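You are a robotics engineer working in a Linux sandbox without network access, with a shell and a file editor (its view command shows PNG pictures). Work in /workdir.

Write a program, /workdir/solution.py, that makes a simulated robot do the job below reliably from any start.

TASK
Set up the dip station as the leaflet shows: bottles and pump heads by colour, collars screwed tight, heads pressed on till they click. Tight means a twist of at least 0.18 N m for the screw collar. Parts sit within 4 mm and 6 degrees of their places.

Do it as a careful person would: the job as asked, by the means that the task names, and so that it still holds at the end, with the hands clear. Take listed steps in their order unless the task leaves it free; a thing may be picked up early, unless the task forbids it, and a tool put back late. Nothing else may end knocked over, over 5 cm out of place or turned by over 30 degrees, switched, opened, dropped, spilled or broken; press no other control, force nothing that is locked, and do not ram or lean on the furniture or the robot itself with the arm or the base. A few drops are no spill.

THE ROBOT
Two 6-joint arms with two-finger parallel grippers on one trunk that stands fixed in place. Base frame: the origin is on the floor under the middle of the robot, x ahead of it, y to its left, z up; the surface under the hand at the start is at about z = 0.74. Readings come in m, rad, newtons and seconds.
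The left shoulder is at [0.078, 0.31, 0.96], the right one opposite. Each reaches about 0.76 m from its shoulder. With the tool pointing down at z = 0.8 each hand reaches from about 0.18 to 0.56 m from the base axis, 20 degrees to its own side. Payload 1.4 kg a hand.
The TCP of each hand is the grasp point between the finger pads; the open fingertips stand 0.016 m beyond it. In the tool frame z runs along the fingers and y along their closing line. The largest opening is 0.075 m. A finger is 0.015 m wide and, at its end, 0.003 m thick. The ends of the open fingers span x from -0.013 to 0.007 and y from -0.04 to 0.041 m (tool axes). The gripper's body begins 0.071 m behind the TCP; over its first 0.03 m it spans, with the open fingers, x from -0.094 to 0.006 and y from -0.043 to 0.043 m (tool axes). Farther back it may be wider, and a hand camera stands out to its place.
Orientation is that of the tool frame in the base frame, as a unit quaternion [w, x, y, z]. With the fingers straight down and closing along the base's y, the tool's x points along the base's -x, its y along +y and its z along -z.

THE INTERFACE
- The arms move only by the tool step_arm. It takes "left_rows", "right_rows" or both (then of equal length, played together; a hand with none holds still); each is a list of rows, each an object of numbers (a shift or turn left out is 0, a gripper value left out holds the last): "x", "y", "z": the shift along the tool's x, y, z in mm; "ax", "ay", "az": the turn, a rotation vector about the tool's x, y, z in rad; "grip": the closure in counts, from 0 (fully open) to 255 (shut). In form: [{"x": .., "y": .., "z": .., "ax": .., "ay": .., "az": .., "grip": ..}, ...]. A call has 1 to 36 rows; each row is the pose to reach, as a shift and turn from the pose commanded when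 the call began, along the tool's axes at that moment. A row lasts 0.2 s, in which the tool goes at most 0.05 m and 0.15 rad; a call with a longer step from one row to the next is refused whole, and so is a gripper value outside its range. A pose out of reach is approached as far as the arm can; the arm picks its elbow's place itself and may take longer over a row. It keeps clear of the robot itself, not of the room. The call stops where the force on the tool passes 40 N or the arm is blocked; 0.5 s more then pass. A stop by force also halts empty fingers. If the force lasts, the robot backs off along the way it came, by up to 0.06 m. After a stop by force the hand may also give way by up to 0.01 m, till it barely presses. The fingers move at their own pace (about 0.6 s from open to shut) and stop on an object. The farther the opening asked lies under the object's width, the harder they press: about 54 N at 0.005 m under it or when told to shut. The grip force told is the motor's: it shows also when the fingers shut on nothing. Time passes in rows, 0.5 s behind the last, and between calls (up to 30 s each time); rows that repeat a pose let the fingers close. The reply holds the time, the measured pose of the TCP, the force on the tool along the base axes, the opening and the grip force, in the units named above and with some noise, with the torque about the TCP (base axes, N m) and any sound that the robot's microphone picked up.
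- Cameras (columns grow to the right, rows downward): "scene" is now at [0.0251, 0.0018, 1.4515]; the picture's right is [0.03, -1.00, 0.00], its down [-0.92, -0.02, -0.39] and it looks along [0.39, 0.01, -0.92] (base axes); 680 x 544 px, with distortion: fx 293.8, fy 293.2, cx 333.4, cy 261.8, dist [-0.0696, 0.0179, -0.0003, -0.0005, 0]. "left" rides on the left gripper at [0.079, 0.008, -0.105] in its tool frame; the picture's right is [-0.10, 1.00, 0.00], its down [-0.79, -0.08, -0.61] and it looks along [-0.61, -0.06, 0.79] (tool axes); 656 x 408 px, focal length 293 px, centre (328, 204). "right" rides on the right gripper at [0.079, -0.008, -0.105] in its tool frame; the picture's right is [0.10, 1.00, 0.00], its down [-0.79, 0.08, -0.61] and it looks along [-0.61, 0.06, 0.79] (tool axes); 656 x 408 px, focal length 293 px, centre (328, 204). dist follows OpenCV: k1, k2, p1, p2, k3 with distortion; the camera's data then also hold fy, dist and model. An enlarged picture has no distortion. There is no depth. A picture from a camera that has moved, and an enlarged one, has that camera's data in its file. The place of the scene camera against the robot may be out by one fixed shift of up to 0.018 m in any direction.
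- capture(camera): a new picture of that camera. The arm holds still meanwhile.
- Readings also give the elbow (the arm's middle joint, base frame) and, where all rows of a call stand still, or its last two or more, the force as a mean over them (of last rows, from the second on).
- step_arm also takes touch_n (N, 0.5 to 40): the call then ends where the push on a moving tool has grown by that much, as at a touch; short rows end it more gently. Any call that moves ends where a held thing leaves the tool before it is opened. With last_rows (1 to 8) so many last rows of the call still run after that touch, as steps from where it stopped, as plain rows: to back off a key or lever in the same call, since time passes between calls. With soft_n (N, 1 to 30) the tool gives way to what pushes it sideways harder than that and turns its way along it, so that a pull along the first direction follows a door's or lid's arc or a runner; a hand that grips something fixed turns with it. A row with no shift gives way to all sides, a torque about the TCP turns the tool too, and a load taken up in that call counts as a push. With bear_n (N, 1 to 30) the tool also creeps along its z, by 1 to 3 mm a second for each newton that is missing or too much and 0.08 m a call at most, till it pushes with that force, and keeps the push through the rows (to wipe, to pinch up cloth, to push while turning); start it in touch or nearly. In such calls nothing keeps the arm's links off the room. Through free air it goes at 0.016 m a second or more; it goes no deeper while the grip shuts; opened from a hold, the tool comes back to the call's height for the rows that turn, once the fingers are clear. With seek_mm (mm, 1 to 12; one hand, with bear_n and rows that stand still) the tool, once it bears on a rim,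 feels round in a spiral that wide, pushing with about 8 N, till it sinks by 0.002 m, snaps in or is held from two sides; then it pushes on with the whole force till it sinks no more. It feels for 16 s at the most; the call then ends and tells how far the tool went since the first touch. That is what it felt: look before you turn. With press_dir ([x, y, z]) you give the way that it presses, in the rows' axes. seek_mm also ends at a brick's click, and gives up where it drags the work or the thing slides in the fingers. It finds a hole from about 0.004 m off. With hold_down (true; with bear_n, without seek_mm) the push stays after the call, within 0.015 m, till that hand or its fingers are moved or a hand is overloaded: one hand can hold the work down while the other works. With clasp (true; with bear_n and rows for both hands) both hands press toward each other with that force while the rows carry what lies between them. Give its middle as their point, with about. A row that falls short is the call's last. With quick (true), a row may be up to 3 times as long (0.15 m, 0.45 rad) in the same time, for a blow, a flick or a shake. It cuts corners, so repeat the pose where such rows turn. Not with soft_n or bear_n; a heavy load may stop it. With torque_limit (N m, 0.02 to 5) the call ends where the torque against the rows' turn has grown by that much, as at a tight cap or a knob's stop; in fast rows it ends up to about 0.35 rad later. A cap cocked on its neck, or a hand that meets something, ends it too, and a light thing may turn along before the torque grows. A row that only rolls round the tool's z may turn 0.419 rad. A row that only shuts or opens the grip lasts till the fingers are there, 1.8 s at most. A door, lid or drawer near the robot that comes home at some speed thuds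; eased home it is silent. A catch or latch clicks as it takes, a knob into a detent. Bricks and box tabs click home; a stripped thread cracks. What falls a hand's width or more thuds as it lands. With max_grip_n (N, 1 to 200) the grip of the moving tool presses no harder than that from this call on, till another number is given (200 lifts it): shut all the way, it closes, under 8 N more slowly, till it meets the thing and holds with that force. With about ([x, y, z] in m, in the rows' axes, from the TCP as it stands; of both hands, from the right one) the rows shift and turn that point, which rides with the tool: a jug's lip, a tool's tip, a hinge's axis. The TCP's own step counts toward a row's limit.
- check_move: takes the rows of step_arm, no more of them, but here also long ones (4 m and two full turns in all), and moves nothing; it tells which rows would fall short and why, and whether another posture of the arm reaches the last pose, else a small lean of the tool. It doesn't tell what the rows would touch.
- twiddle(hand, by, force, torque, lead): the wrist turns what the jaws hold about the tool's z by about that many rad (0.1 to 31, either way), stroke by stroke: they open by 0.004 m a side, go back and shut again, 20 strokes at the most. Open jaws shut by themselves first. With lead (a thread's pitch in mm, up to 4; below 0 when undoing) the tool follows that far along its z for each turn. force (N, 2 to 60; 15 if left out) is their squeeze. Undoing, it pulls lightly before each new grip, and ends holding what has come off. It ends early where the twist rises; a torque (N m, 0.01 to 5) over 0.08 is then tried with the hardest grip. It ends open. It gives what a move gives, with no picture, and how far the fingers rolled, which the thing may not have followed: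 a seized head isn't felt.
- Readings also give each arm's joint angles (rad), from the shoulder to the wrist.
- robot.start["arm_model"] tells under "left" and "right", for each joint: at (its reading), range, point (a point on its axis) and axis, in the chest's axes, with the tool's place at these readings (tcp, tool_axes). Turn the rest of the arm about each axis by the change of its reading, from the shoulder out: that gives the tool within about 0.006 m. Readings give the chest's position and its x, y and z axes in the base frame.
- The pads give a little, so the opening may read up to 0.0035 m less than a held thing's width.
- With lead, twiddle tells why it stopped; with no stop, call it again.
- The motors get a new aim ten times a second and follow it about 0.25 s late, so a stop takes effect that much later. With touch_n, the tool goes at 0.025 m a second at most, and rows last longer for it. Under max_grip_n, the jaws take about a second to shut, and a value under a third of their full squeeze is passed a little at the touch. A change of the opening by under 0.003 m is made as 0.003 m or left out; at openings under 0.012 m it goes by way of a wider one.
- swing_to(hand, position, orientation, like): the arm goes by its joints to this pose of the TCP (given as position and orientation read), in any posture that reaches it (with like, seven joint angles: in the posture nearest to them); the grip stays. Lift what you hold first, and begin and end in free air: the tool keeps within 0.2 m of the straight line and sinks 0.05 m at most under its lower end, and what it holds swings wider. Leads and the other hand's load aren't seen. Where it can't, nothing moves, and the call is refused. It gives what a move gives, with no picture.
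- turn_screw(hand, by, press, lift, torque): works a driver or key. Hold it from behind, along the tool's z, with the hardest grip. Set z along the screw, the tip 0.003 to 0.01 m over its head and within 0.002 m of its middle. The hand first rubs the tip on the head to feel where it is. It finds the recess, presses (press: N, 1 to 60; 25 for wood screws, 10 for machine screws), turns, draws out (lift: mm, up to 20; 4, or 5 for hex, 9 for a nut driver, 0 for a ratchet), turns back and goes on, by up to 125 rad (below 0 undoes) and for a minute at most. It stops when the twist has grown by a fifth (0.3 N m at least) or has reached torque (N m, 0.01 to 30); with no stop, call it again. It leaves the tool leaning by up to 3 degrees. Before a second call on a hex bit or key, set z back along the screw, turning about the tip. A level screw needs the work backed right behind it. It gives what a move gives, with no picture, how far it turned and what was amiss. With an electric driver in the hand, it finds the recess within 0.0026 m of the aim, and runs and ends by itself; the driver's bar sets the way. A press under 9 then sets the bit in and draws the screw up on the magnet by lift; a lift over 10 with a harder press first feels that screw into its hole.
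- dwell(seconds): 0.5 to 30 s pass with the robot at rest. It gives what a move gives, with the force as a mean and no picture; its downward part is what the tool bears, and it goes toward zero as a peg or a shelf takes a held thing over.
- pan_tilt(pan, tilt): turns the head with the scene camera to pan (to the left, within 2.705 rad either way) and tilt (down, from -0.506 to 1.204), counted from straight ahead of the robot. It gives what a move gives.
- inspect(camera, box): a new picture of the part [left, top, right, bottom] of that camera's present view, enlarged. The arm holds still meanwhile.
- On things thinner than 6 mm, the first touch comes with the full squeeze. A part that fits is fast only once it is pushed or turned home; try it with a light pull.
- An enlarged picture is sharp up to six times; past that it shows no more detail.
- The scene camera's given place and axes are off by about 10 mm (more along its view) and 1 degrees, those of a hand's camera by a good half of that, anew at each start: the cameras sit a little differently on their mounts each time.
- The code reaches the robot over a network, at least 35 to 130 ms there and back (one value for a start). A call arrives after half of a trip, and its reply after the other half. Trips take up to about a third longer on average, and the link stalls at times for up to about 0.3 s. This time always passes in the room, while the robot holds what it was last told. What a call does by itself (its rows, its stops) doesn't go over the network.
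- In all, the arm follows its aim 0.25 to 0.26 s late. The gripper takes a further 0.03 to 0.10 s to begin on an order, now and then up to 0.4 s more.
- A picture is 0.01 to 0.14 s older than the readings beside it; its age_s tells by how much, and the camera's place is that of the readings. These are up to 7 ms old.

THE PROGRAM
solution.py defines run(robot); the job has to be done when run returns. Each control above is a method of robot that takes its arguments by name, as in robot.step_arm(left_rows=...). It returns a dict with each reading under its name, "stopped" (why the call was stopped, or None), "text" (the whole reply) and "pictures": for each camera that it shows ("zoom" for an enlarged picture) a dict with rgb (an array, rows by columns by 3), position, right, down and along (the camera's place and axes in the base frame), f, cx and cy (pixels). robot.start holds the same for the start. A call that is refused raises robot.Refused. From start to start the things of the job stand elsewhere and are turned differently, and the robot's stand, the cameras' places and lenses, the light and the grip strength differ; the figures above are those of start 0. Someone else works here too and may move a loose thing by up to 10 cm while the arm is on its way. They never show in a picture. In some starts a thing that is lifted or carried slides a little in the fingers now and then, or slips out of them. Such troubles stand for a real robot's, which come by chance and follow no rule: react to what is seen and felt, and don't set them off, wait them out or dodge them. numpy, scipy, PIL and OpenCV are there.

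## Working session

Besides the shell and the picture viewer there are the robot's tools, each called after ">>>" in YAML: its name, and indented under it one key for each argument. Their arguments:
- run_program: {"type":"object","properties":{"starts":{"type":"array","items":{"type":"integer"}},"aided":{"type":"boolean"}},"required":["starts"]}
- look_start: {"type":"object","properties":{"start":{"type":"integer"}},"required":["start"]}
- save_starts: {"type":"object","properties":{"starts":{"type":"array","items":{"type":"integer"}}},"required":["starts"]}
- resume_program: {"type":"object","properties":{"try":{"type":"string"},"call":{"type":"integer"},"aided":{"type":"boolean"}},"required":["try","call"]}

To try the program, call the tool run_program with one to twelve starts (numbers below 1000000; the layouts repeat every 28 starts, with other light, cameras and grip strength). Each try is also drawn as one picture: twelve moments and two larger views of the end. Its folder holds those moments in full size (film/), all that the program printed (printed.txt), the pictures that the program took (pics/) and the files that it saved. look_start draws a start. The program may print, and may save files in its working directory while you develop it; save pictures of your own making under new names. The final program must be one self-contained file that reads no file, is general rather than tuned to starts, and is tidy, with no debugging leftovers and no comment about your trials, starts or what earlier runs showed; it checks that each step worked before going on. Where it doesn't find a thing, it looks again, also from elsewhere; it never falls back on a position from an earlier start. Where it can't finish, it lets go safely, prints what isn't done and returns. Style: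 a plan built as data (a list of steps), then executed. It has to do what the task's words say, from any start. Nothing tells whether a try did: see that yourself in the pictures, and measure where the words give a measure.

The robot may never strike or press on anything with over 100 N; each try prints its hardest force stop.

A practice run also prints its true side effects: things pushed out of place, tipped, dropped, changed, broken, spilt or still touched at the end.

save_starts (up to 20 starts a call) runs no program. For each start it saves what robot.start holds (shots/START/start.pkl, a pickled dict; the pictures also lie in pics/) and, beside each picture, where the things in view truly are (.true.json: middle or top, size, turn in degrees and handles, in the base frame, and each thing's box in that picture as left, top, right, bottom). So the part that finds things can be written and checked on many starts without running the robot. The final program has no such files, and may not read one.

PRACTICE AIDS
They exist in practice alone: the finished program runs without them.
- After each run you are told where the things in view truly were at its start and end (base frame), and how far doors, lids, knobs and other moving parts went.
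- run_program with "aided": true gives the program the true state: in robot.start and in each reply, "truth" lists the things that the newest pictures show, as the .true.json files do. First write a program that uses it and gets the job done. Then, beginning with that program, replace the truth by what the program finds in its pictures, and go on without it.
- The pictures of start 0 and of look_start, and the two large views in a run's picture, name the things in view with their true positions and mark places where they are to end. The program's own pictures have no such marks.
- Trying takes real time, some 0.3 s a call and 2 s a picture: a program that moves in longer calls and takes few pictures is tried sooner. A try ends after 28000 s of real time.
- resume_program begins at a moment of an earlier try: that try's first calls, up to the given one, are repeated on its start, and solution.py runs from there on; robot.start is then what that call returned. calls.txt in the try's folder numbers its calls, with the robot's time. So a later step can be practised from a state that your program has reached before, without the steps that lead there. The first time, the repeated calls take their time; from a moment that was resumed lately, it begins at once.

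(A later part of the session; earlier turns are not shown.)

View /workdir/runs/062_start121/film.png

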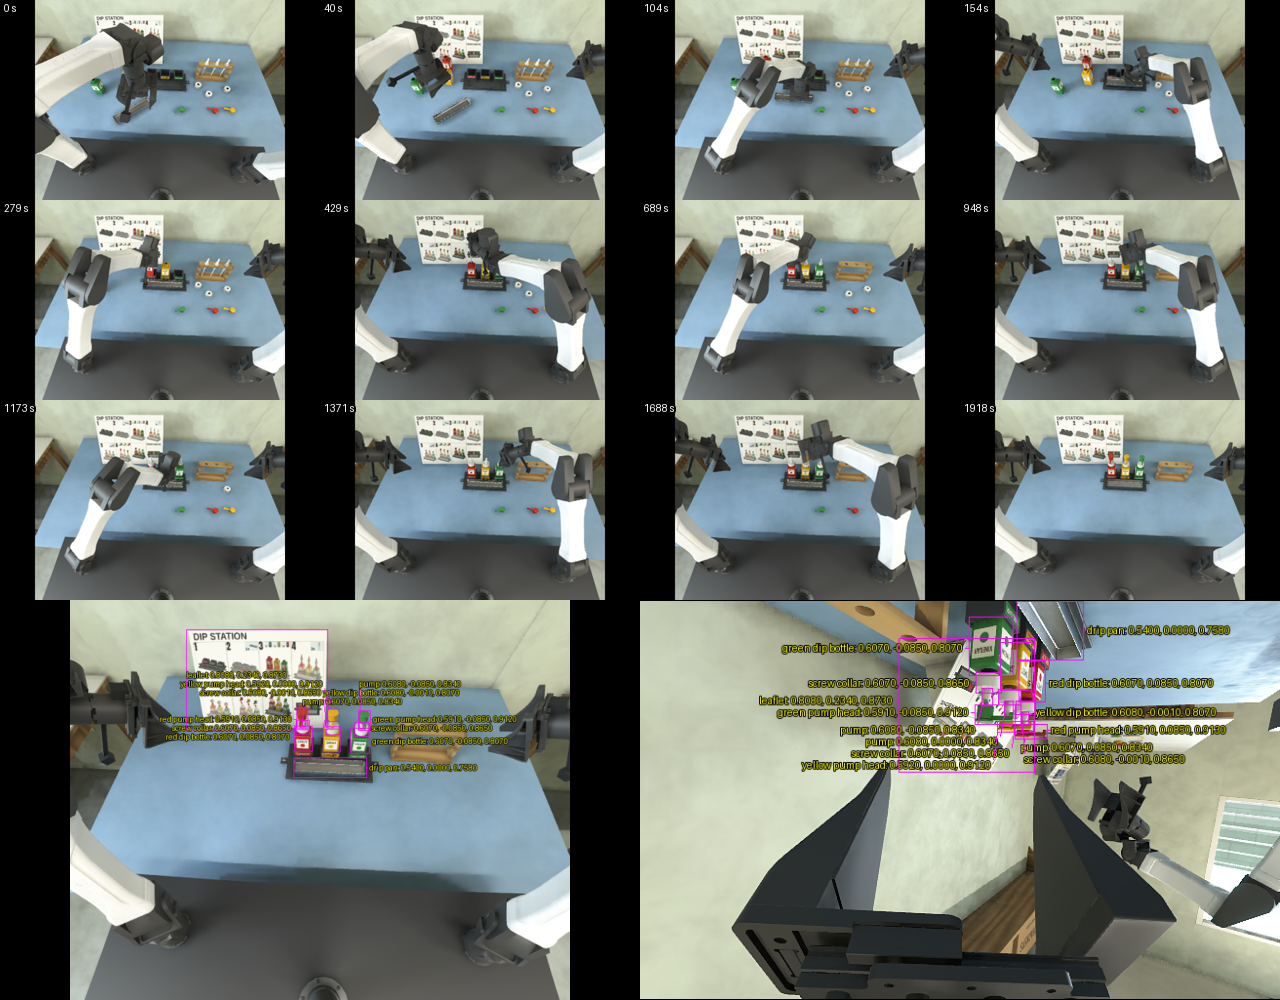

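>>> run_program:
  starts: [14,15,16,17,18,19,20,21,22,23]

```text
start 14: the program ran to its end; ended at 1648 s after 854 calls; force stops 0; side effects: none; picture: runs/063_start14/film.png
truly, at the start (base frame, m): drip pan middle [0.439, 0.16, 0.752], turned -80.0 degrees; red dip bottle middle [0.576, 0.314, 0.801], turned -76.0 degrees; pump middle [0.628, -0.24, 0.826], turned -90.0 degrees; yellow dip bottle middle [0.545, 0.208, 0.801], turned -71.0 degrees; pump middle [0.628, -0.3, 0.826], turned -90.0 degrees; green dip bottle middle [0.522, 0.427, 0.801], turned -60.0 degrees; pump middle [0.628, -0.36, 0.826], turned -90.0 degrees; screw collar middle [0.563, -0.206, 0.749], turned -103.0 degrees; red pump head middle [0.312, -0.229, 0.752], turned -152.0 degrees; screw collar middle [0.503, -0.276, 0.749], turned -86.0 degrees; yellow pump head middle [0.347, -0.371, 0.752], turned -165.0 degrees; screw collar middle [0.552, -0.351, 0.749], turned -94.0 degrees; green pump head middle [0.447, -0.174, 0.752], turned -136.0 degrees
truly, at the end (base frame, m): drip pan middle [0.541, 0.0, 0.758], turned -90.0 degrees; red dip bottle middle [0.608, 0.085, 0.807], turned -90.0 degrees; pump middle [0.607, 0.085, 0.834], turned -64.0 degrees; yellow dip bottle middle [0.608, 0.0, 0.807], turned -90.0 degrees; pump middle [0.608, 0.0, 0.834], turned -76.0 degrees; green dip bottle middle [0.608, -0.085, 0.807], turned -90.0 degrees; pump middle [0.608, -0.086, 0.834], turned -74.0 degrees; screw collar middle [0.608, 0.085, 0.865], turned -68.0 degrees; red pump head middle [0.591, 0.085, 0.912], turned -91.0 degrees; screw collar middle [0.608, -0.085, 0.865], turned -95.0 degrees; yellow pump head middle [0.592, 0.0, 0.912], turned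 -91.0 degrees; screw collar middle [0.608, 0.0, 0.865], turned -93.0 degrees; green pump head middle [0.592, -0.086, 0.912], turned -89.0 degrees; leaflet middle [0.767, 0.26, 0.873], turned -80.0 degrees

start 15: the program ran to its end; ended at 1678 s after 893 calls; force stops 0; side effects: none; picture: runs/063_start15/film.png
truly, at the start (base frame, m): drip pan middle [0.39, 0.248, 0.752], turned -77.0 degrees; red dip bottle middle [0.529, 0.298, 0.801], turned -61.0 degrees; pump middle [0.628, -0.24, 0.826], turned -90.0 degrees; pump middle [0.628, -0.3, 0.826], turned -90.0 degrees; green dip bottle middle [0.557, 0.422, 0.801], turned -59.0 degrees; pump middle [0.628, -0.36, 0.826], turned -90.0 degrees; screw collar middle [0.574, -0.251, 0.749], turned -84.0 degrees; red pump head middle [0.318, -0.226, 0.752], turned 170.0 degrees; screw collar middle [0.497, -0.285, 0.749], turned -94.0 degrees; yellow pump head middle [0.41, -0.291, 0.752], turned -176.0 degrees; screw collar middle [0.564, -0.367, 0.749], turned -103.0 degrees; green pump head middle [0.508, -0.199, 0.752], turned -170.0 degrees
truly, at the end (base frame, m): drip pan middle [0.54, 0.0, 0.758], turned -90.0 degrees; red dip bottle middle [0.608, 0.085, 0.807], turned -91.0 degrees; pump middle [0.608, 0.085, 0.834], turned -74.0 degrees; yellow dip bottle middle [0.607, 0.0, 0.807], turned -90.0 degrees; pump middle [0.607, 0.0, 0.834], turned -67.0 degrees; green dip bottle middle [0.608, -0.085, 0.807], turned -90.0 degrees; pump middle [0.608, -0.085, 0.834], turned -76.0 degrees; screw collar middle [0.608, -0.085, 0.865], turned -90.0 degrees; red pump head middle [0.591, 0.085, 0.913], turned -91.0 degrees; screw collar middle [0.607, 0.0, 0.865], turned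 -83.0 degrees; yellow pump head middle [0.591, 0.0, 0.912], turned -91.0 degrees; screw collar middle [0.608, 0.085, 0.865], turned -64.0 degrees; green pump head middle [0.591, -0.085, 0.912], turned -90.0 degrees; leaflet middle [0.758, 0.204, 0.873], turned -81.0 degrees

start 16: the program ran to its end; ended at 1653 s after 831 calls; force stops 0; side effects: none; picture: runs/063_start16/film.png
truly, at the start (base frame, m): drip pan middle [0.359, 0.174, 0.752], turned -68.0 degrees; red dip bottle middle [0.638, 0.341, 0.801], turned -61.0 degrees; pump middle [0.628, -0.24, 0.826], turned -90.0 degrees; yellow dip bottle middle [0.523, 0.228, 0.801], turned -65.0 degrees; pump middle [0.628, -0.3, 0.826], turned -90.0 degrees; green dip bottle middle [0.482, 0.418, 0.801], turned -82.0 degrees; pump middle [0.628, -0.36, 0.826], turned -90.0 degrees; screw collar middle [0.565, -0.21, 0.749], turned -113.0 degrees; red pump head middle [0.344, -0.155, 0.752], turned 175.0 degrees; screw collar middle [0.509, -0.28, 0.749], turned -80.0 degrees; yellow pump head middle [0.574, -0.431, 0.752], turned -155.0 degrees; screw collar middle [0.375, -0.242, 0.749], turned -96.0 degrees; green pump head middle [0.42, -0.135, 0.752], turned -138.0 degrees
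truly, at the end (base frame, m): drip pan middle [0.54, 0.0, 0.758], turned -90.0 degrees; red dip bottle middle [0.608, 0.085, 0.807], turned -90.0 degrees; pump middle [0.608, 0.086, 0.834], turned -58.0 degrees; yellow dip bottle middle [0.607, 0.0, 0.807], turned -90.0 degrees; pump middle [0.607, 0.0, 0.834], turned -54.0 degrees; green dip bottle middle [0.608, -0.086, 0.807], turned -90.0 degrees; pump middle [0.608, -0.086, 0.834], turned -52.0 degrees; screw collar middle [0.608, -0.086, 0.865], turned -103.0 degrees; red pump head middle [0.592, 0.085, 0.913], turned -90.0 degrees; screw collar middle [0.607, 0.0, 0.865], turned -45.0 degrees; yellow pump head middle [0.591, 0.0, 0.913], turned -91.0 degrees; screw collar middle [0.608, 0.085, 0.865], turned -66.0 degrees; green pump head middle [0.591, -0.087, 0.912], turned -89.0 degrees; leaflet middle [0.832, 0.286, 0.873], turned -101.0 degrees
screw a collar onto the left bottle: the collar slipped out of the fingers

start 17: the program ran to its end; ended at 1745 s after 919 calls; force stops 0; side effects: none; picture: runs/063_start17/film.png
truly, at the start (base frame, m): drip pan middle [0.368, 0.131, 0.752], turned -65.0 degrees; red dip bottle middle [0.529, 0.305, 0.801], turned -58.0 degrees; pump middle [0.628, -0.24, 0.826], turned -90.0 degrees; yellow dip bottle middle [0.577, 0.229, 0.801], turned -89.0 degrees; pump middle [0.628, -0.3, 0.826], turned -90.0 degrees; green dip bottle middle [0.571, 0.386, 0.801], turned -75.0 degrees; pump middle [0.628, -0.36, 0.826], turned -90.0 degrees; screw collar middle [0.43, -0.074, 0.749], turned -114.0 degrees; red pump head middle [0.496, -0.326, 0.752], turned -157.0 degrees; screw collar middle [0.56, -0.255, 0.749], turned -93.0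 degrees; yellow pump head middle [0.353, -0.343, 0.752], turned -171.0 degrees; screw collar middle [0.498, -0.256, 0.749], turned -92.0 degrees; green pump head middle [0.35, -0.117, 0.752], turned 158.0 degrees
truly, at the end (base frame, m): drip pan middle [0.541, 0.0, 0.758], turned -90.0 degrees; red dip bottle middle [0.608, 0.085, 0.807], turned -90.0 degrees; pump middle [0.608, 0.085, 0.834], turned -59.0 degrees; yellow dip bottle middle [0.608, -0.001, 0.807], turned -90.0 degrees; pump middle [0.607, 0.0, 0.834], turned -85.0 degrees; green dip bottle middle [0.607, -0.085, 0.807], turned -90.0 degrees; pump middle [0.608, -0.085, 0.834], turned -9.0 degrees; screw collar middle [0.608, 0.085, 0.865], turned -106.0 degrees; red pump head middle [0.592, 0.085, 0.912], turned -90.0 degrees; screw collar middle [0.607, -0.085, 0.865], turned -115.0 degrees; yellow pump head middle [0.591, 0.0, 0.912], turned -91.0 degrees; screw collar middle [0.608, -0.001, 0.865], turned -91.0 degrees; green pump head middle [0.591, -0.085, 0.912], turned -90.0 degrees; leaflet middle [0.741, 0.416, 0.873], turned -84.0 degrees

start 18: the program ran to its end; ended at 1649 s after 870 calls; force stops 0; side effects: none; picture: runs/063_start18/film.png
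truly, at the start (base frame, m): drip pan middle [0.446, 0.15, 0.752], turned -96.0 degrees; red dip bottle middle [0.586, 0.316, 0.801], turned -72.0 degrees; pump middle [0.628, -0.24, 0.826], turned -90.0 degrees; yellow dip bottle middle [0.546, 0.21, 0.801], turned -92.0 degrees; pump middle [0.628, -0.3, 0.826], turned -90.0 degrees; green dip bottle middle [0.46, 0.391, 0.801], turned -55.0 degrees; pump middle [0.628, -0.36, 0.826], turned -90.0 degrees; screw collar middle [0.568, -0.208, 0.749], turned -81.0 degrees; red pump head middle [0.338, -0.131, 0.752], turned -162.0 degrees; screw collar middle [0.495, -0.279, 0.749], turned -99.0 degrees; yellow pump head middle [0.412, -0.252, 0.752], turned 174.0 degrees; screw collar middle [0.526, -0.344, 0.749], turned -65.0 degrees; green pump head middle [0.432, -0.063, 0.752], turned -129.0 degrees
truly, at the end (base frame, m): drip pan middle [0.54, 0.0, 0.758], turned -90.0 degrees; red dip bottle middle [0.607, 0.085, 0.807], turned -90.0 degrees; pump middle [0.607, 0.086, 0.834], turned -82.0 degrees; yellow dip bottle middle [0.608, 0.0, 0.807], turned -90.0 degrees; pump middle [0.608, 0.001, 0.834], turned -56.0 degrees; green dip bottle middle [0.608, -0.085, 0.807], turned -90.0 degrees; pump middle [0.608, -0.085, 0.834], turned -76.0 degrees; screw collar middle [0.608, 0.0, 0.865], turned -36.0 degrees; red pump head middle [0.59, 0.086, 0.912], turned -90.0 degrees; screw collar middle [0.607, 0.085, 0.865], turned -66.0 degrees; yellow pump head middle [0.592, 0.001, 0.912], turned -90.0 degrees; screw collar middle [0.608, -0.085, 0.865], turned -68.0 degrees; green pump head middle [0.592, -0.085, 0.912], turned -90.0 degrees; leaflet middle [0.812, 0.227, 0.873], turned -94.0 degrees

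start 19: the program ran to its end; ended at 1832 s after 950 calls; force stops 0; side effects: none; picture: runs/063_start19/film.png
truly, at the start (base frame, m): drip pan middle [0.377, 0.137, 0.752], turned -61.0 degrees; red dip bottle middle [0.561, 0.301, 0.801], turned -91.0 degrees; pump middle [0.628, -0.24, 0.826], turned -90.0 degrees; yellow dip bottle middle [0.552, 0.202, 0.801], turned -74.0 degrees; pump middle [0.628, -0.3, 0.826], turned -90.0 degrees; green dip bottle middle [0.551, 0.408, 0.801], turned -99.0 degrees; pump middle [0.628, -0.36, 0.826], turned -90.0 degrees; screw collar middle [0.509, -0.196, 0.749], turned -108.0 degrees; red pump head middle [0.32, -0.198, 0.752], turned 167.0 degrees; screw collar middle [0.573, -0.284, 0.749], turned -107.0 degrees; yellow pump head middle [0.423, -0.399, 0.752], turned -141.0 degrees; screw collar middle [0.502, -0.346, 0.749], turned -118.0 degrees; green pump head middle [0.353, -0.055, 0.752], turned -171.0 degrees
truly, at the end (base frame, m): drip pan middle [0.54, 0.0, 0.758], turned -90.0 degrees; red dip bottle middle [0.608, 0.085, 0.807], turned -90.0 degrees; pump middle [0.608, 0.086, 0.834], turned -57.0 degrees; yellow dip bottle middle [0.607, 0.0, 0.807], turned -90.0 degrees; pump middle [0.608, 0.0, 0.834], turned -32.0 degrees; green dip bottle middle [0.608, -0.086, 0.807], turned -90.0 degrees; pump middle [0.607, -0.085, 0.834], turned -73.0 degrees; screw collar middle [0.607, 0.0, 0.865], turned -115.0 degrees; red pump head middle [0.592, 0.086, 0.912], turned -90.0 degrees; screw collar middle [0.608, -0.086, 0.865], turned -103.0 degrees; yellow pump head middle [0.591, 0.0, 0.912], turned -90.0 degrees; screw collar middle [0.608, 0.085, 0.865], turned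 -60.0 degrees; green pump head middle [0.591, -0.085, 0.912], turned -90.0 degrees; leaflet middle [0.78, 0.371, 0.873], turned -92.0 degrees
put the drip pan into its recess: the pan doesn't go in

start 20: the program ran to its end; ended at 1673 s after 900 calls; force stops 0; side effects: none; picture: runs/063_start20/film.png
truly, at the start (base frame, m): drip pan middle [0.401, 0.168, 0.752], turned -111.0 degrees; red dip bottle middle [0.539, 0.295, 0.801], turned -66.0 degrees; pump middle [0.628, -0.24, 0.826], turned -90.0 degrees; yellow dip bottle middle [0.524, 0.198, 0.801], turned -75.0 degrees; pump middle [0.628, -0.3, 0.826], turned -90.0 degrees; green dip bottle middle [0.546, 0.395, 0.801], turned -90.0 degrees; pump middle [0.628, -0.36, 0.826], turned -90.0 degrees; screw collar middle [0.513, -0.186, 0.749], turned -76.0 degrees; red pump head middle [0.308, -0.158, 0.752], turned 150.0 degrees; screw collar middle [0.567, -0.323, 0.749], turned -89.0 degrees; yellow pump head middle [0.493, -0.385, 0.752], turned -136.0 degrees; screw collar middle [0.536, -0.255, 0.749], turned -70.0 degrees; green pump head middle [0.446, -0.08, 0.752], turned 170.0 degrees
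truly, at the end (base frame, m): drip pan middle [0.54, 0.0, 0.758], turned -90.0 degrees; red dip bottle middle [0.608, 0.085, 0.807], turned -91.0 degrees; pump middle [0.608, 0.085, 0.834], turned -66.0 degrees; yellow dip bottle middle [0.608, 0.0, 0.807], turned -90.0 degrees; pump middle [0.608, 0.0, 0.834], turned -47.0 degrees; green dip bottle middle [0.608, -0.086, 0.807], turned 180.0 degrees; pump middle [0.609, -0.086, 0.834], turned -79.0 degrees; screw collar middle [0.608, 0.0, 0.865], turned -70.0 degrees; red pump head middle [0.591, 0.085, 0.912], turned -90.0 degrees; screw collar middle [0.608, -0.086, 0.865], turned -108.0 degrees; yellow pump head middle [0.592, 0.0, 0.912], turned -90.0 degrees; screw collar middle [0.608, 0.085, 0.865], turned -27.0 degrees; green pump head middle [0.592, -0.086, 0.912], turned -90.0 degrees; leaflet middle [0.776, 0.334, 0.873], turned -107.0 degrees

start 21: the program ran to its end; ended at 1597 s after 870 calls; force stops 1, the hardest at 40 N; side effects: none; picture: runs/063_start21/film.png
truly, at the start (base frame, m): drip pan middle [0.368, 0.22, 0.752], turned -122.0 degrees; red dip bottle middle [0.523, 0.313, 0.801], turned -80.0 degrees; pump middle [0.628, -0.24, 0.826], turned -90.0 degrees; yellow dip bottle middle [0.522, 0.229, 0.801], turned -95.0 degrees; pump middle [0.628, -0.3, 0.826], turned -90.0 degrees; green dip bottle middle [0.602, 0.279, 0.801], turned -100.0 degrees; pump middle [0.628, -0.36, 0.826], turned -90.0 degrees; screw collar middle [0.504, -0.209, 0.749], turned -97.0 degrees; red pump head middle [0.341, -0.206, 0.752], turned -175.0 degrees; screw collar middle [0.54, -0.274, 0.749], turned -73.0 degrees; yellow pump head middle [0.405, -0.259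, 0.752], turned 176.0 degrees; screw collar middle [0.544, -0.371, 0.749], turned -88.0 degrees; green pump head middle [0.417, -0.151, 0.752], turned -164.0 degrees
truly, at the end (base frame, m): drip pan middle [0.54, 0.0, 0.758], turned -90.0 degrees; red dip bottle middle [0.609, 0.084, 0.807], turned -90.0 degrees; pump middle [0.608, 0.084, 0.834], turned -65.0 degrees; yellow dip bottle middle [0.607, 0.0, 0.807], turned -90.0 degrees; pump middle [0.607, 0.0, 0.834], turned -59.0 degrees; green dip bottle middle [0.608, -0.085, 0.807], turned -90.0 degrees; pump middle [0.608, -0.085, 0.834], turned -35.0 degrees; screw collar middle [0.609, 0.084, 0.865], turned -85.0 degrees; red pump head middle [0.592, 0.084, 0.912], turned -90.0 degrees; screw collar middle [0.608, -0.085, 0.865], turned -98.0 degrees; yellow pump head middle [0.591, 0.0, 0.912], turned -90.0 degrees; screw collar middle [0.607, 0.0, 0.865], turned -42.0 degrees; green pump head middle [0.592, -0.085, 0.914], turned -90.0 degrees; leaflet middle [0.792, 0.364, 0.873], turned -104.0 degrees
press the head onto the left pump: the red head doesn't show straight on its pump

start 22: the program ran to its end; ended at 1846 s after 940 calls; force stops 0; side effects: none; picture: runs/063_start22/film.png
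truly, at the start (base frame, m): drip pan middle [0.368, 0.218, 0.752], turned -63.0 degrees; red dip bottle middle [0.525, 0.308, 0.801], turned -60.0 degrees; pump middle [0.628, -0.24, 0.826], turned -90.0 degrees; yellow dip bottle middle [0.532, 0.192, 0.801], turned -117.0 degrees; pump middle [0.628, -0.3, 0.826], turned -90.0 degrees; green dip bottle middle [0.462, 0.425, 0.801], turned -68.0 degrees; pump middle [0.628, -0.36, 0.826], turned -90.0 degrees; screw collar middle [0.514, -0.208, 0.749], turned -98.0 degrees; red pump head middle [0.397, -0.268, 0.752], turned -174.0 degrees; screw collar middle [0.489, -0.269, 0.749], turned -109.0 degrees; yellow pump head middle [0.433, -0.388, 0.752], turned 179.0 degrees; screw collar middle [0.535, -0.377, 0.749], turned -86.0 degrees; green pump head middle [0.368, -0.056, 0.752], turned -141.0 degrees
truly, at the end (base frame, m): drip pan middle [0.539, -0.001, 0.758], turned -90.0 degrees; red dip bottle middle [0.608, 0.085, 0.807], turned -90.0 degrees; pump middle [0.608, 0.085, 0.834], turned -75.0 degrees; yellow dip bottle middle [0.608, 0.0, 0.807], turned -90.0 degrees; pump middle [0.608, 0.0, 0.834], turned -14.0 degrees; green dip bottle middle [0.608, -0.085, 0.807], turned -91.0 degrees; pump middle [0.608, -0.085, 0.834], turned -76.0 degrees; screw collar middle [0.608, 0.0, 0.865], turned -77.0 degrees; red pump head middle [0.591, 0.085, 0.912], turned -90.0 degrees; screw collar middle [0.608, -0.085, 0.865], turned -104.0 degrees; yellow pump head middle [0.591, 0.0, 0.912], turned -90.0 degrees; screw collar middle [0.608, 0.085, 0.865], turned -32.0 degrees; green pump head middle [0.592, -0.085, 0.913], turned -90.0 degrees; leaflet middle [0.767, 0.217, 0.873], turned -84.0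 degrees
put the left bottle into its pocket: the red bottle slipped out of the fingers
put the left bottle into its pocket: the fingers met something at the red bottle

start 23: the program ran to its end; ended at 1648 s after 910 calls; force stops 0; side effects: none; picture: runs/063_start23/film.png
truly, at the start (base frame, m): drip pan middle [0.367, 0.219, 0.752], turned -84.0 degrees; red dip bottle middle [0.538, 0.319, 0.801], turned -86.0 degrees; pump middle [0.628, -0.24, 0.826], turned -90.0 degrees; yellow dip bottle middle [0.527, 0.219, 0.801], turned -73.0 degrees; pump middle [0.628, -0.3, 0.826], turned -90.0 degrees; green dip bottle middle [0.472, 0.391, 0.801], turned -95.0 degrees; pump middle [0.628, -0.36, 0.826], turned -90.0 degrees; screw collar middle [0.513, -0.203, 0.749], turned -90.0 degrees; red pump head middle [0.335, -0.143, 0.752], turned 178.0 degrees; screw collar middle [0.567, -0.224, 0.749], turned -82.0 degrees; yellow pump head middle [0.402, -0.384, 0.752], turned -164.0 degrees; screw collar middle [0.525, -0.31, 0.749], turned -118.0 degrees; green pump head middle [0.418, -0.058, 0.752], turned -164.0 degrees
truly, at the end (base frame, m): drip pan middle [0.54, 0.0, 0.758], turned -90.0 degrees; red dip bottle middle [0.608, 0.085, 0.807], turned -89.0 degrees; pump middle [0.607, 0.085, 0.834], turned -43.0 degrees; yellow dip bottle middle [0.608, 0.0, 0.807], turned -90.0 degrees; pump middle [0.608, 0.0, 0.834], turned -56.0 degrees; green dip bottle middle [0.608, -0.085, 0.807], turned -90.0 degrees; pump middle [0.607, -0.085, 0.834], turned -68.0 degrees; screw collar middle [0.608, 0.0, 0.865], turned -89.0 degrees; red pump head middle [0.591, 0.085, 0.912], turned -90.0 degrees; screw collar middle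 [0.608, -0.085, 0.865], turned -59.0 degrees; yellow pump head middle [0.591, 0.0, 0.912], turned -90.0 degrees; screw collar middle [0.608, 0.085, 0.865], turned -61.0 degrees; green pump head middle [0.591, -0.085, 0.912], turned -89.0 degrees; leaflet middle [0.772, 0.382, 0.873], turned -97.0 degrees
screw a collar onto the left bottle: the collar isn't where it was
```

```bash
cd /workdir; ls runs/063_start20/pics | grep png | tail -8; ls runs/063_start21/pics | grep png | tail -8; tail -130 runs/063_start21/calls.txt | awk '{printf "%s:%s:%s ", $1,$2,substr($4,1,1)}'; echo; grep -h "robot:.*\(click\|snap\)" runs/060_start11[3-6]/log.txt | cut -c1-200 | head -5; for d in runs/05[378]_start* runs/060_start*; do echo -n "$d clicks $(grep -c 'robot:.*\(click\|snap\)' $d/log.txt)  "; grep "CHECK" $d/log.txt | sed 's/.*head \[/[/' | awk '{printf "%s ", $0}' | cut -c1-230; echo; done
```

```text
950_zoom.png
952_right.png
953_zoom.png
954_zoom.png
955_zoom.png
956_zoom.png
957_zoom.png
958_zoom.png
921_zoom.png
923_left.png
924_zoom.png
925_zoom.png
926_zoom.png
927_zoom.png
928_zoom.png
929_zoom.png
741:1395.0:c 742:1395.3:i 743:1397.4:s 744:1397.5:c 745:1397.7:i 746:1399.9:s 747:1401.5:s 748:1401.5:c 749:1401.8:i 750:1404.0:s 751:1405.6:s 752:1407.2:s 753:1408.7:s 754:1410.3:s 755:1412.2:s 756:1412.2:c 757:1412.5:i 758:1414.5:s 759:1415.9:s 760:1417.3:s 761:1418.7:s 762:1420.0:s 763:1420.1:c 764:1420.5:i 765:1422.4:s 766:1424.1:s 767:1425.3:s 768:1425.4:c 769:1425.7:i 770:1434.3:s 771:1434.4:c 772:1445.2:s 773:1445.2:c 774:1446.6:s 775:1448.0:s 776:1449.6:s 777:1451.4:s 778:1451.5:c 779:1452.9:s 780:1454.5:s 781:1454.6:c 782:1454.8:c 783:1468.5:s 784:1470.1:s 785:1470.1:c 786:1470.4:i 787:1472.9:s 788:1473.0:c 789:1473.2:i 790:1475.3:s 791:1475.5:c 792:1475.8:i 793:1478.2:s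 794:1478.3:c 795:1478.5:i 796:1480.5:s 797:1481.8:s 798:1483.2:s 799:1484.6:s 800:1486.2:s 801:1486.2:c 802:1486.6:i 803:1488.4:s 804:1490.2:s 805:1491.4:s 806:1491.4:c 807:1491.7:i 808:1493.4:s 809:1494.3:s 810:1503.3:s 811:1503.3:c 812:1512.9:s 813:1513.0:c 814:1514.5:s 815:1515.7:s 816:1517.4:s 817:1517.5:c 818:1519.4:s 819:1521.1:s 820:1522.7:s 821:1522.8:c 822:1523.0:c 823:1535.2:s 824:1536.0:s 825:1536.0:c 826:1536.4:i 827:1538.8:s 828:1540.3:s 829:1540.4:c 830:1540.8:i 831:1543.1:s 832:1543.2:c 833:1543.5:i 834:1545.5:s 835:1546.9:s 836:1548.3:s 837:1549.7:s 838:1549.7:c 839:1550.3:i 840:1552.2:s 841:1554.0:s 842:1555.2:s 843:1555.2:c 844:1555.6:i 845:1563.1:s 846:1563.1:c 847:1569.8:s 848:1569.9:c 849:1571.4:s 850:1572.5:s 851:1574.1:s 852:1575.7:s 853:1577.5:s 854:1577.5:c 855:1579.6:s 856:1581.2:s 857:1582.3:s 858:1583.3:s 859:1585.1:s 860:1586.3:s 861:1586.3:c 862:1586.7:i 863:1594.2:s 864:1594.3:c 865:1594.6:i 866:1595.0:i 867:1595.8:i 868:1596.2:i 869:1596.9:i 870:1597.2:i 
[682 1425s]    robot: right  ['heard: snap']
[721 1494s]    robot: left  ['heard: snap']
[786 1592s]    robot: right  ['heard: snap']
[828 1656s]    robot: right  ['heard: snap']
[873 1734s]    robot: left  ['heard: snap']
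runs/053_start65 clicks 3  [ 0.1  0.4  0.1 -0.1  0.4 -0.7] err [0.5 0.3 0.4] yaw 0.3 tilt 0 [-0.3 -0.   0.7  1.1  0.3 -0. ] err [ 0.1  0.4 -0.1] yaw 0.0 tilt 1 [-0.1 -0.5  0.2 -0.4  0.7 -0.4] err [0.6 0.6 0.5] yaw -0.4 tilt 0 

runs/053_start66 clicks 3  [-0.4 -0.   0.9 -0.1  1.  -0.2] err [0.3 1.2 0.4] yaw -0.2 tilt 1 [-0.1  0.   0.   0.4  0.5 -0.1] err [0.8 0.5 0.3] yaw -0.1 tilt 0 [-0.5 -0.4  0.1 -1.2  1.7 -0.6] err [1.  0.4 0.8] yaw -0.6 tilt 2 

runs/053_start67 clicks 3  [-0.2 -0.2  0.9  0.4  0.9  0.2] err [1.3 1.1 0.3] yaw -0.8 tilt 0 [-0.2  0.3  0.2  1.6  0.2 -0. ] err [0.8 0.5 0.4] yaw -0.0 tilt 1 [-0.2 -0.3  0.1 -0.5  1.2 -0.2] err [0.2 0.4 0.5] yaw -0.2 tilt 1 

runs/053_start68 clicks 3  [-0.3  0.1  0.1  0.2  0.8  0. ] err [0.5 0.3 0.5] yaw 0.0 tilt 0 [ 0.   0.   0.1  2.6  1.2 -0.1] err [0.7 0.8 0.7] yaw -0.1 tilt 2 [-0.4 -0.   0.1 -0.5  2.2 -0.5] err [ 0.3  0.9 -0.1] yaw -0.5 tilt 2 

runs/053_start69 clicks 2  
runs/053_start84 clicks 0  
runs/057_start69 clicks 3  [-0.2 -0.6  0.  -0.2  0.7  0.3] err [-0.2  1.1  0.4] yaw 0.3 tilt 0 [-0.   0.4  0.2  1.8  1.4 -0.6] err [-0.3  0.8  0.7] yaw -0.6 tilt 2 [-0.6  0.   0.1 -0.6  1.3 -0. ] err [0.2 1.5 0.7] yaw -0.0 tilt 1 

runs/057_start84 clicks 3  [-0.2 -0.5 -0.  -0.8  0.6 -0.6] err [0.7 1.1 0.4] yaw 0.4 tilt 1 [ 0.   0.4  0.   0.8  0.9 -0.4] err [0.  0.9 0.4] yaw -0.4 tilt 1 [-0.4 -0.5  0.2 -0.5  1.4 -0.3] err [1.  2.  0.8] yaw -0.3 tilt 1 

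runs/057_start85 clicks 3  [-0.3  0.1  0.   0.1  0.7 -0.8] err [0.6 0.2 0.4] yaw 0.2 tilt 0 [-0.1  0.3  0.9  1.1  0.4  0.4] err [ 0.6 -0.5  0.2] yaw 0.4 tilt 1 [-0.1  0.   0.1  1.   0.6 -0.9] err [1.1 0.8 0.4] yaw -0.9 tilt 0 

runs/057_start86 clicks 3  [-0.3 -0.   0.1  0.9  1.8 -1.1] err [0.7 0.9 0.8] yaw -0.1 tilt 1 [-0.2  0.2  0.1  1.8  0.2  0.1] err [0.1 0.2 0.3] yaw 0.1 tilt 1 [-0.6 -0.6  0.2 -1.   1.6 -0.4] err [0.9 1.4 0.8] yaw -0.4 tilt 1 

runs/057_start87 clicks 3  [-0.4 -0.4  0.1 -0.2  1.1 -0.5] err [0.5 0.5 0.5] yaw 0.5 tilt 0 [-0.1  0.3  0.1  1.5  1.5  0.3] err [0.9 0.1 0.7] yaw 0.3 tilt 1 [-0.4 -0.   0.1 -0.3  1.6  0.1] err [0.3 0.8 0.9] yaw 0.1 tilt 1 

runs/057_start88 clicks 3  [-0.   0.2  0.1 -0.3  0.2 -1.4] err [ 0.5 -0.1  0.3] yaw 0.6 tilt 1 [-0.1  0.2  0.1  1.5  1.   0.4] err [ 0.4 -0.1  0.5] yaw 0.4 tilt 1 [-0.4 -0.4  0.2 -1.5  1.3  0.2] err [0.9 2.  0.7] yaw 0.2 tilt 1 

runs/058_start89 clicks 3  [-0.5  0.   0.2  1.2  1.9  0.5] err [ 0.5 -0.   0.9] yaw 0.5 tilt 2 [ 0.1  0.2  0.3  1.1  1.3 -0.6] err [0.8 1.2 0.7] yaw -0.6 tilt 1 [-0.8 -0.6  0.2 -0.9  2.3 -0. ] err [ 0.8  1.  -0. ] yaw -0.0 tilt 2 

runs/058_start90 clicks 3  [-0.2 -0.3  0.1 -0.4  0.7 -0.1] err [ 0.3 -0.3  0.5] yaw -0.1 tilt 0 [-0.2 -0.1  0.1  1.   0.5 -0.2] err [0.5 0.3 0.4] yaw -0.2 tilt 0 [-0.5 -0.2  0.2 -0.3  0.7 -0.3] err [0.6 1.  0.6] yaw -0.3 tilt 0 

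runs/058_start91 clicks 3  [-0.2 -0.4  0.  -0.4  0.9 -0.1] err [0.9 0.6 0.5] yaw -0.1 tilt 0 [-0.2  0.3  1.1  1.2  1.3 -0.1] err [0.7 0.8 0.7] yaw -0.1 tilt 1 [-0.4 -0.2  0.2  0.1  0.5 -0.8] err [0.6 1.  0.5] yaw -0.8 tilt 0 

runs/058_start92 clicks 0  
runs/058_start93 clicks 3  [-0.1 -0.1  0.1 -0.5  0.7 -0.2] err [ 0.3 -0.1  0.5] yaw 0.8 tilt 1 [-0.5  0.1  0.   0.6  0.3 -0.4] err [-0.5  0.7  0.4] yaw -0.4 tilt 0 [ 0.3 -0.4  0.2 -0.7  1.1 -0.1] err [ 0.1 -0.2  0.7] yaw -0.1 tilt 1 

runs/058_start94 clicks 3  [-0.3  0.2  0.7 -0.2  1.1 -0.2] err [0.5 0.6 0.2] yaw -0.2 tilt 1 [-0.1  0.3  0.1  1.2  1.  -0.5] err [0.8 0.1 0.5] yaw 0.5 tilt 1 [-0.2 -0.8  0.1 -1.   2.4 -0.5] err [ 0.2  1.  -0.1] yaw -0.5 tilt 2 

runs/058_start95 clicks 3  [-0.1 -0.   1.2 -0.7 -0.  -0.3] err [ 0.1 -0.2  0.4] yaw 0.7 tilt 1 [-0.2  0.4  0.1  1.3  0.6 -0.5] err [ 0.2 -0.1  0.4] yaw 0.5 tilt 1 [-0.5 -0.2  1.2 -0.8  0.5 -0.4] err [0.6 1.  0.4] yaw -0.4 tilt 1 

runs/058_start96 clicks 3  [-0.3 -0.2 -0.   0.8  0.6 -0.1] err [0.3 0.3 0.4] yaw -0.1 tilt 1 [ 0.2  0.5 -0.   0.8  1.  -0.4] err [ 0.4 -0.1  0.5] yaw 0.6 tilt 1 [-0.3 -0.5  0.1 -0.2  0.4 -0.2] err [0.1 0.9 0.4] yaw -0.2 tilt 0 

runs/060_start112 clicks 3  [-0.5 -0.3  0.2 -0.7  1.2 -0.9] err [1.  0.3 0.7] yaw 0.1 tilt 1 [-0.5  0.5  0.1  1.3  1.3  0.8] err [ 0.5 -0.3  0.6] yaw 0.8 tilt 1 [ 0.1 -0.3  0.1 -0.4  0.7 -0.6] err [0.3 0.8 0.6] yaw -0.6 tilt 0 

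runs/060_start113 clicks 3  [ 0.1 -0.1  0.   0.1  0.9 -0.3] err [0.2 1.  0.4] yaw 0.7 tilt 1 [-0.4  0.5  0.1  1.6  1.6  0.6] err [ 0.2 -0.4  0.8] yaw 0.6 tilt 2 [-0.6 -0.3  0.   0.8  1.1  0. ] err [0.3 1.8 0.5] yaw 0.0 tilt 1 

runs/060_start114 clicks 3  [-0.2 -0.5  0.4 -1.1  0.3 -0.2] err [0.  1.  0.7] yaw -0.2 tilt 1 [-0.3  0.1  0.1  0.9  1.1 -0.3] err [0.5 0.6 0.6] yaw -0.3 tilt 1 [-0.3 -0.4  0.1 -0.   1.3  0.3] err [1.  0.9 0.6] yaw 0.3 tilt 1 

runs/060_start115 clicks 3  [-0.3 -0.2  0.1  0.6  1.8  0.2] err [0.5 0.2 0.8] yaw 0.2 tilt 2 [-0.1  0.2  0.2  2.   2.8  0.8] err [-0.   0.9  0.1] yaw -0.2 tilt 3 [-0.4 -0.1 -0.1 -0.1  0.5  0.6] err [0.7 0.6 0.4] yaw 0.6 tilt 0 

runs/060_start116 clicks 3  [-0.4  0.1  0.1  0.1  0.9  0.5] err [0.3 1.1 0.5] yaw 0.5 tilt 0 [ 0.2  0.4  0.2  2.1  1.6 -0.5] err [0.2 0.6 0.7] yaw -0.5 tilt 2 [-0.6 -0.6  0.1 -0.7  1.1 -0.5] err [0.5 1.3 0.4] yaw -0.5 tilt 1 

runs/060_start117 clicks 3  [ 0.  -0.1  0.1 -0.4  1.4  0.7] err [-0.3  1.3  0.7] yaw 0.7 tilt 1 [-0.1  0.2  0.2  1.5  1.9  0.7] err [ 0.4  0.8 -0.1] yaw 0.7 tilt 2 [-0.3 -0.2  0.2 -1.3  0.9 -0.5] err [0.7 0.9 0.6] yaw -0.5 tilt 1 

runs/060_start118 clicks 3  [ 0.1 -0.5  0.9 -0.   0.3 -0.4] err [0.  1.2 0.1] yaw -0.4 tilt 0 [-0.8 -0.   0.2  1.2  0.4  0.2] err [0.5 1.1 0.4] yaw 0.2 tilt 1 [-0.4  0.2  0.2 -0.4  1.3  0.6] err [ 0.7 -0.1  0.6] yaw 0.6 tilt 1 

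runs/060_start119 clicks 3  [-0.2  0.   0.  -0.4  2.  -0.5] err [1.3 0.8 0.8] yaw 0.5 tilt 2 [-0.1  0.3  0.   0.7  0.5  0.2] err [0.6 0.1 0.3] yaw 0.2 tilt 0 [-0.6 -0.2  0.4 -1.   1.3 -0.7] err [0.9 1.  0.9] yaw -0.7 tilt 1 

runs/060_start120 clicks 3  [-0.3 -0.6  0.1  0.3  2.1 -0.2] err [0.6 1.  0.9] yaw -0.2 tilt 2 [-0.4  0.1  0.1  0.9  1.1  0.5] err [0.6 0.3 0.6] yaw 0.5 tilt 1 [-0.5 -0.6  0.1 -0.2  0.8 -0.2] err [0.  0.9 0.5] yaw -0.2 tilt 0 

runs/060_start97 clicks 3  [-0.2  0.   0.1  0.5  0.4 -0.6] err [0.5 0.2 0.4] yaw 0.4 tilt 0 [-0.7  0.1  0.2  1.9  1.1  1. ] err [0.9 0.2 0.6] yaw 0.0 tilt 2 [-0.4 -0.3  0.2 -0.3  0.9 -0.1] err [0.6 1.  0.6] yaw -0.1 tilt 0 
```

```bash
cd /workdir && cat > solution.py <<'E'
def run(robot):
    print([l[:160] for l in robot.start['text'].split('\n') if 'heard' in l or 'stopped' in l or 'force' in l])
    r = robot.capture(camera='left')
    print([(t['name'], t['centre'], t.get('tilt')) for t in r.get('truth', []) if 'head' in t['name']])
E
python - <<'E'
import cv2,numpy as np
ims=[cv2.imread(f'/workdir/runs/063_start20/pics/{n}_zoom.png')[::-1,::-1] for n in (957,958)]+[cv2.imread('/workdir/runs/063_start20/pics/952_right.png')[::-1,::-1]]
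import glob
f=sorted(glob.glob('/workdir/runs/063_start20/film/*.png'))[-1];s=cv2.imread(f);h,w=s.shape[:2]
c=s[int(h*.18):int(h*.48),int(w*.38):int(w*.72)]
ims.append(c)
ims=[cv2.resize(i,(656,408),interpolation=cv2.INTER_CUBIC) for i in ims]
cv2.imwrite('/tmp/m.png',np.vstack([np.hstack(ims[:2]),np.hstack(ims[2:])]))
E
```

```text
(no output)
```

>>> resume_program:
  try: "063_start21"
  call: 836
  aided: true

```text
start 21: the program ran to its end; ended at 1548 s after 1 calls; force stops 1, the hardest at 40 N; side effects: dip head vinegar is still touched; picture: runs/064_start21/film.png
truly, at the start (base frame, m): drip pan middle [0.368, 0.22, 0.752], turned -122.0 degrees; red dip bottle middle [0.523, 0.313, 0.801], turned -80.0 degrees; pump middle [0.628, -0.24, 0.826], turned -90.0 degrees; yellow dip bottle middle [0.522, 0.229, 0.801], turned -95.0 degrees; pump middle [0.628, -0.3, 0.826], turned -90.0 degrees; green dip bottle middle [0.602, 0.279, 0.801], turned -100.0 degrees; pump middle [0.628, -0.36, 0.826], turned -90.0 degrees; screw collar middle [0.504, -0.209, 0.749], turned -97.0 degrees; red pump head middle [0.341, -0.206, 0.752], turned -175.0 degrees; screw collar middle [0.54, -0.274, 0.749], turned -73.0 degrees; yellow pump head middle [0.405, -0.259, 0.752], turned 176.0 degrees; screw collar middle [0.544, -0.371, 0.749], turned -88.0 degrees; green pump head middle [0.417, -0.151, 0.752], turned -164.0 degrees
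truly, at the end (base frame, m): drip pan middle [0.54, 0.0, 0.758], turned -90.0 degrees; red dip bottle middle [0.608, 0.085, 0.807], turned -90.0 degrees; pump middle [0.608, 0.085, 0.834], turned -66.0 degrees; yellow dip bottle middle [0.607, 0.0, 0.807], turned -90.0 degrees; pump middle [0.607, 0.0, 0.834], turned -59.0 degrees; green dip bottle middle [0.608, -0.085, 0.807], turned -90.0 degrees; pump middle [0.608, -0.085, 0.834], turned -35.0 degrees; screw collar middle [0.608, 0.085, 0.865], turned -85.0 degrees; red pump head middle [0.592, 0.085, 0.913], turned -90.0 degrees; screw collar middle [0.608, -0.085, 0.865], turned -98.0 degrees; yellow pump head middle [0.591, 0.0, 0.912], turned -90.0 degrees; screw collar middle [0.607, 0.0, 0.865], turned -42.0 degrees; green pump head middle [0.591, -0.085, 0.913], turned -90.0 degrees; leaflet middle [0.792, 0.364, 0.873], turned -104.0 degrees
['left_force: [-0.7, 0.9, 0.3]', 'left_mean force: [0.35, 0.31, 0.02]', 'left_gripper_force: 0.0', 'right_force: [-0.9, -0.5, 12.1]', 'right_mean force: [-0.06, -0.19, 12.0]', 'right_gripper_force: 56.1', 'heard: snap']
[('red pump head', [0.592, 0.085, 0.913], 2), ('yellow pump head', [0.591, 0.0, 0.912], 1), ('green pump head', [0.591, -0.085, 0.913], 0)]
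```

```bash
cd /workdir && cp /tmp/final_061.py solution.py && cmp solution.py runs/063_start21/solution.py && echo restored
```

```text
restored
```

View /tmp/m.png

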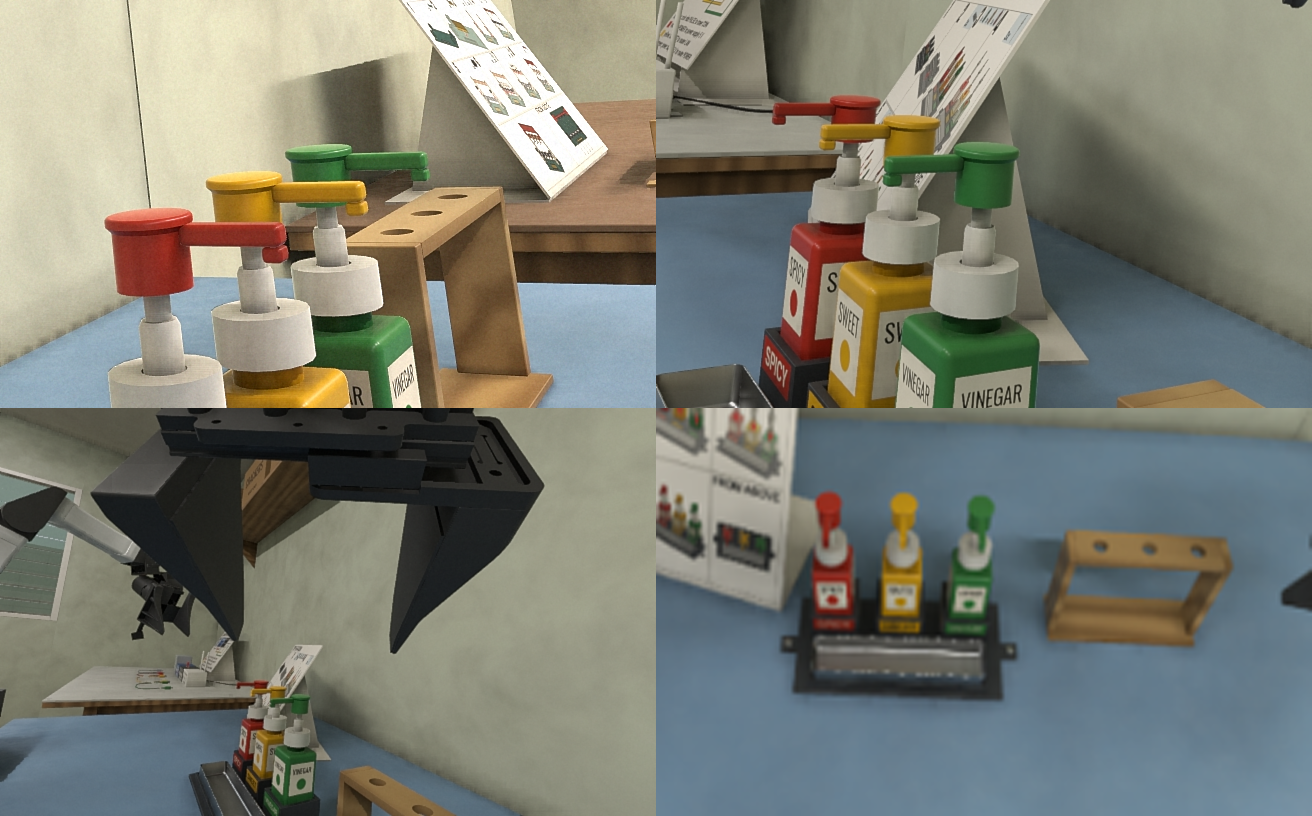

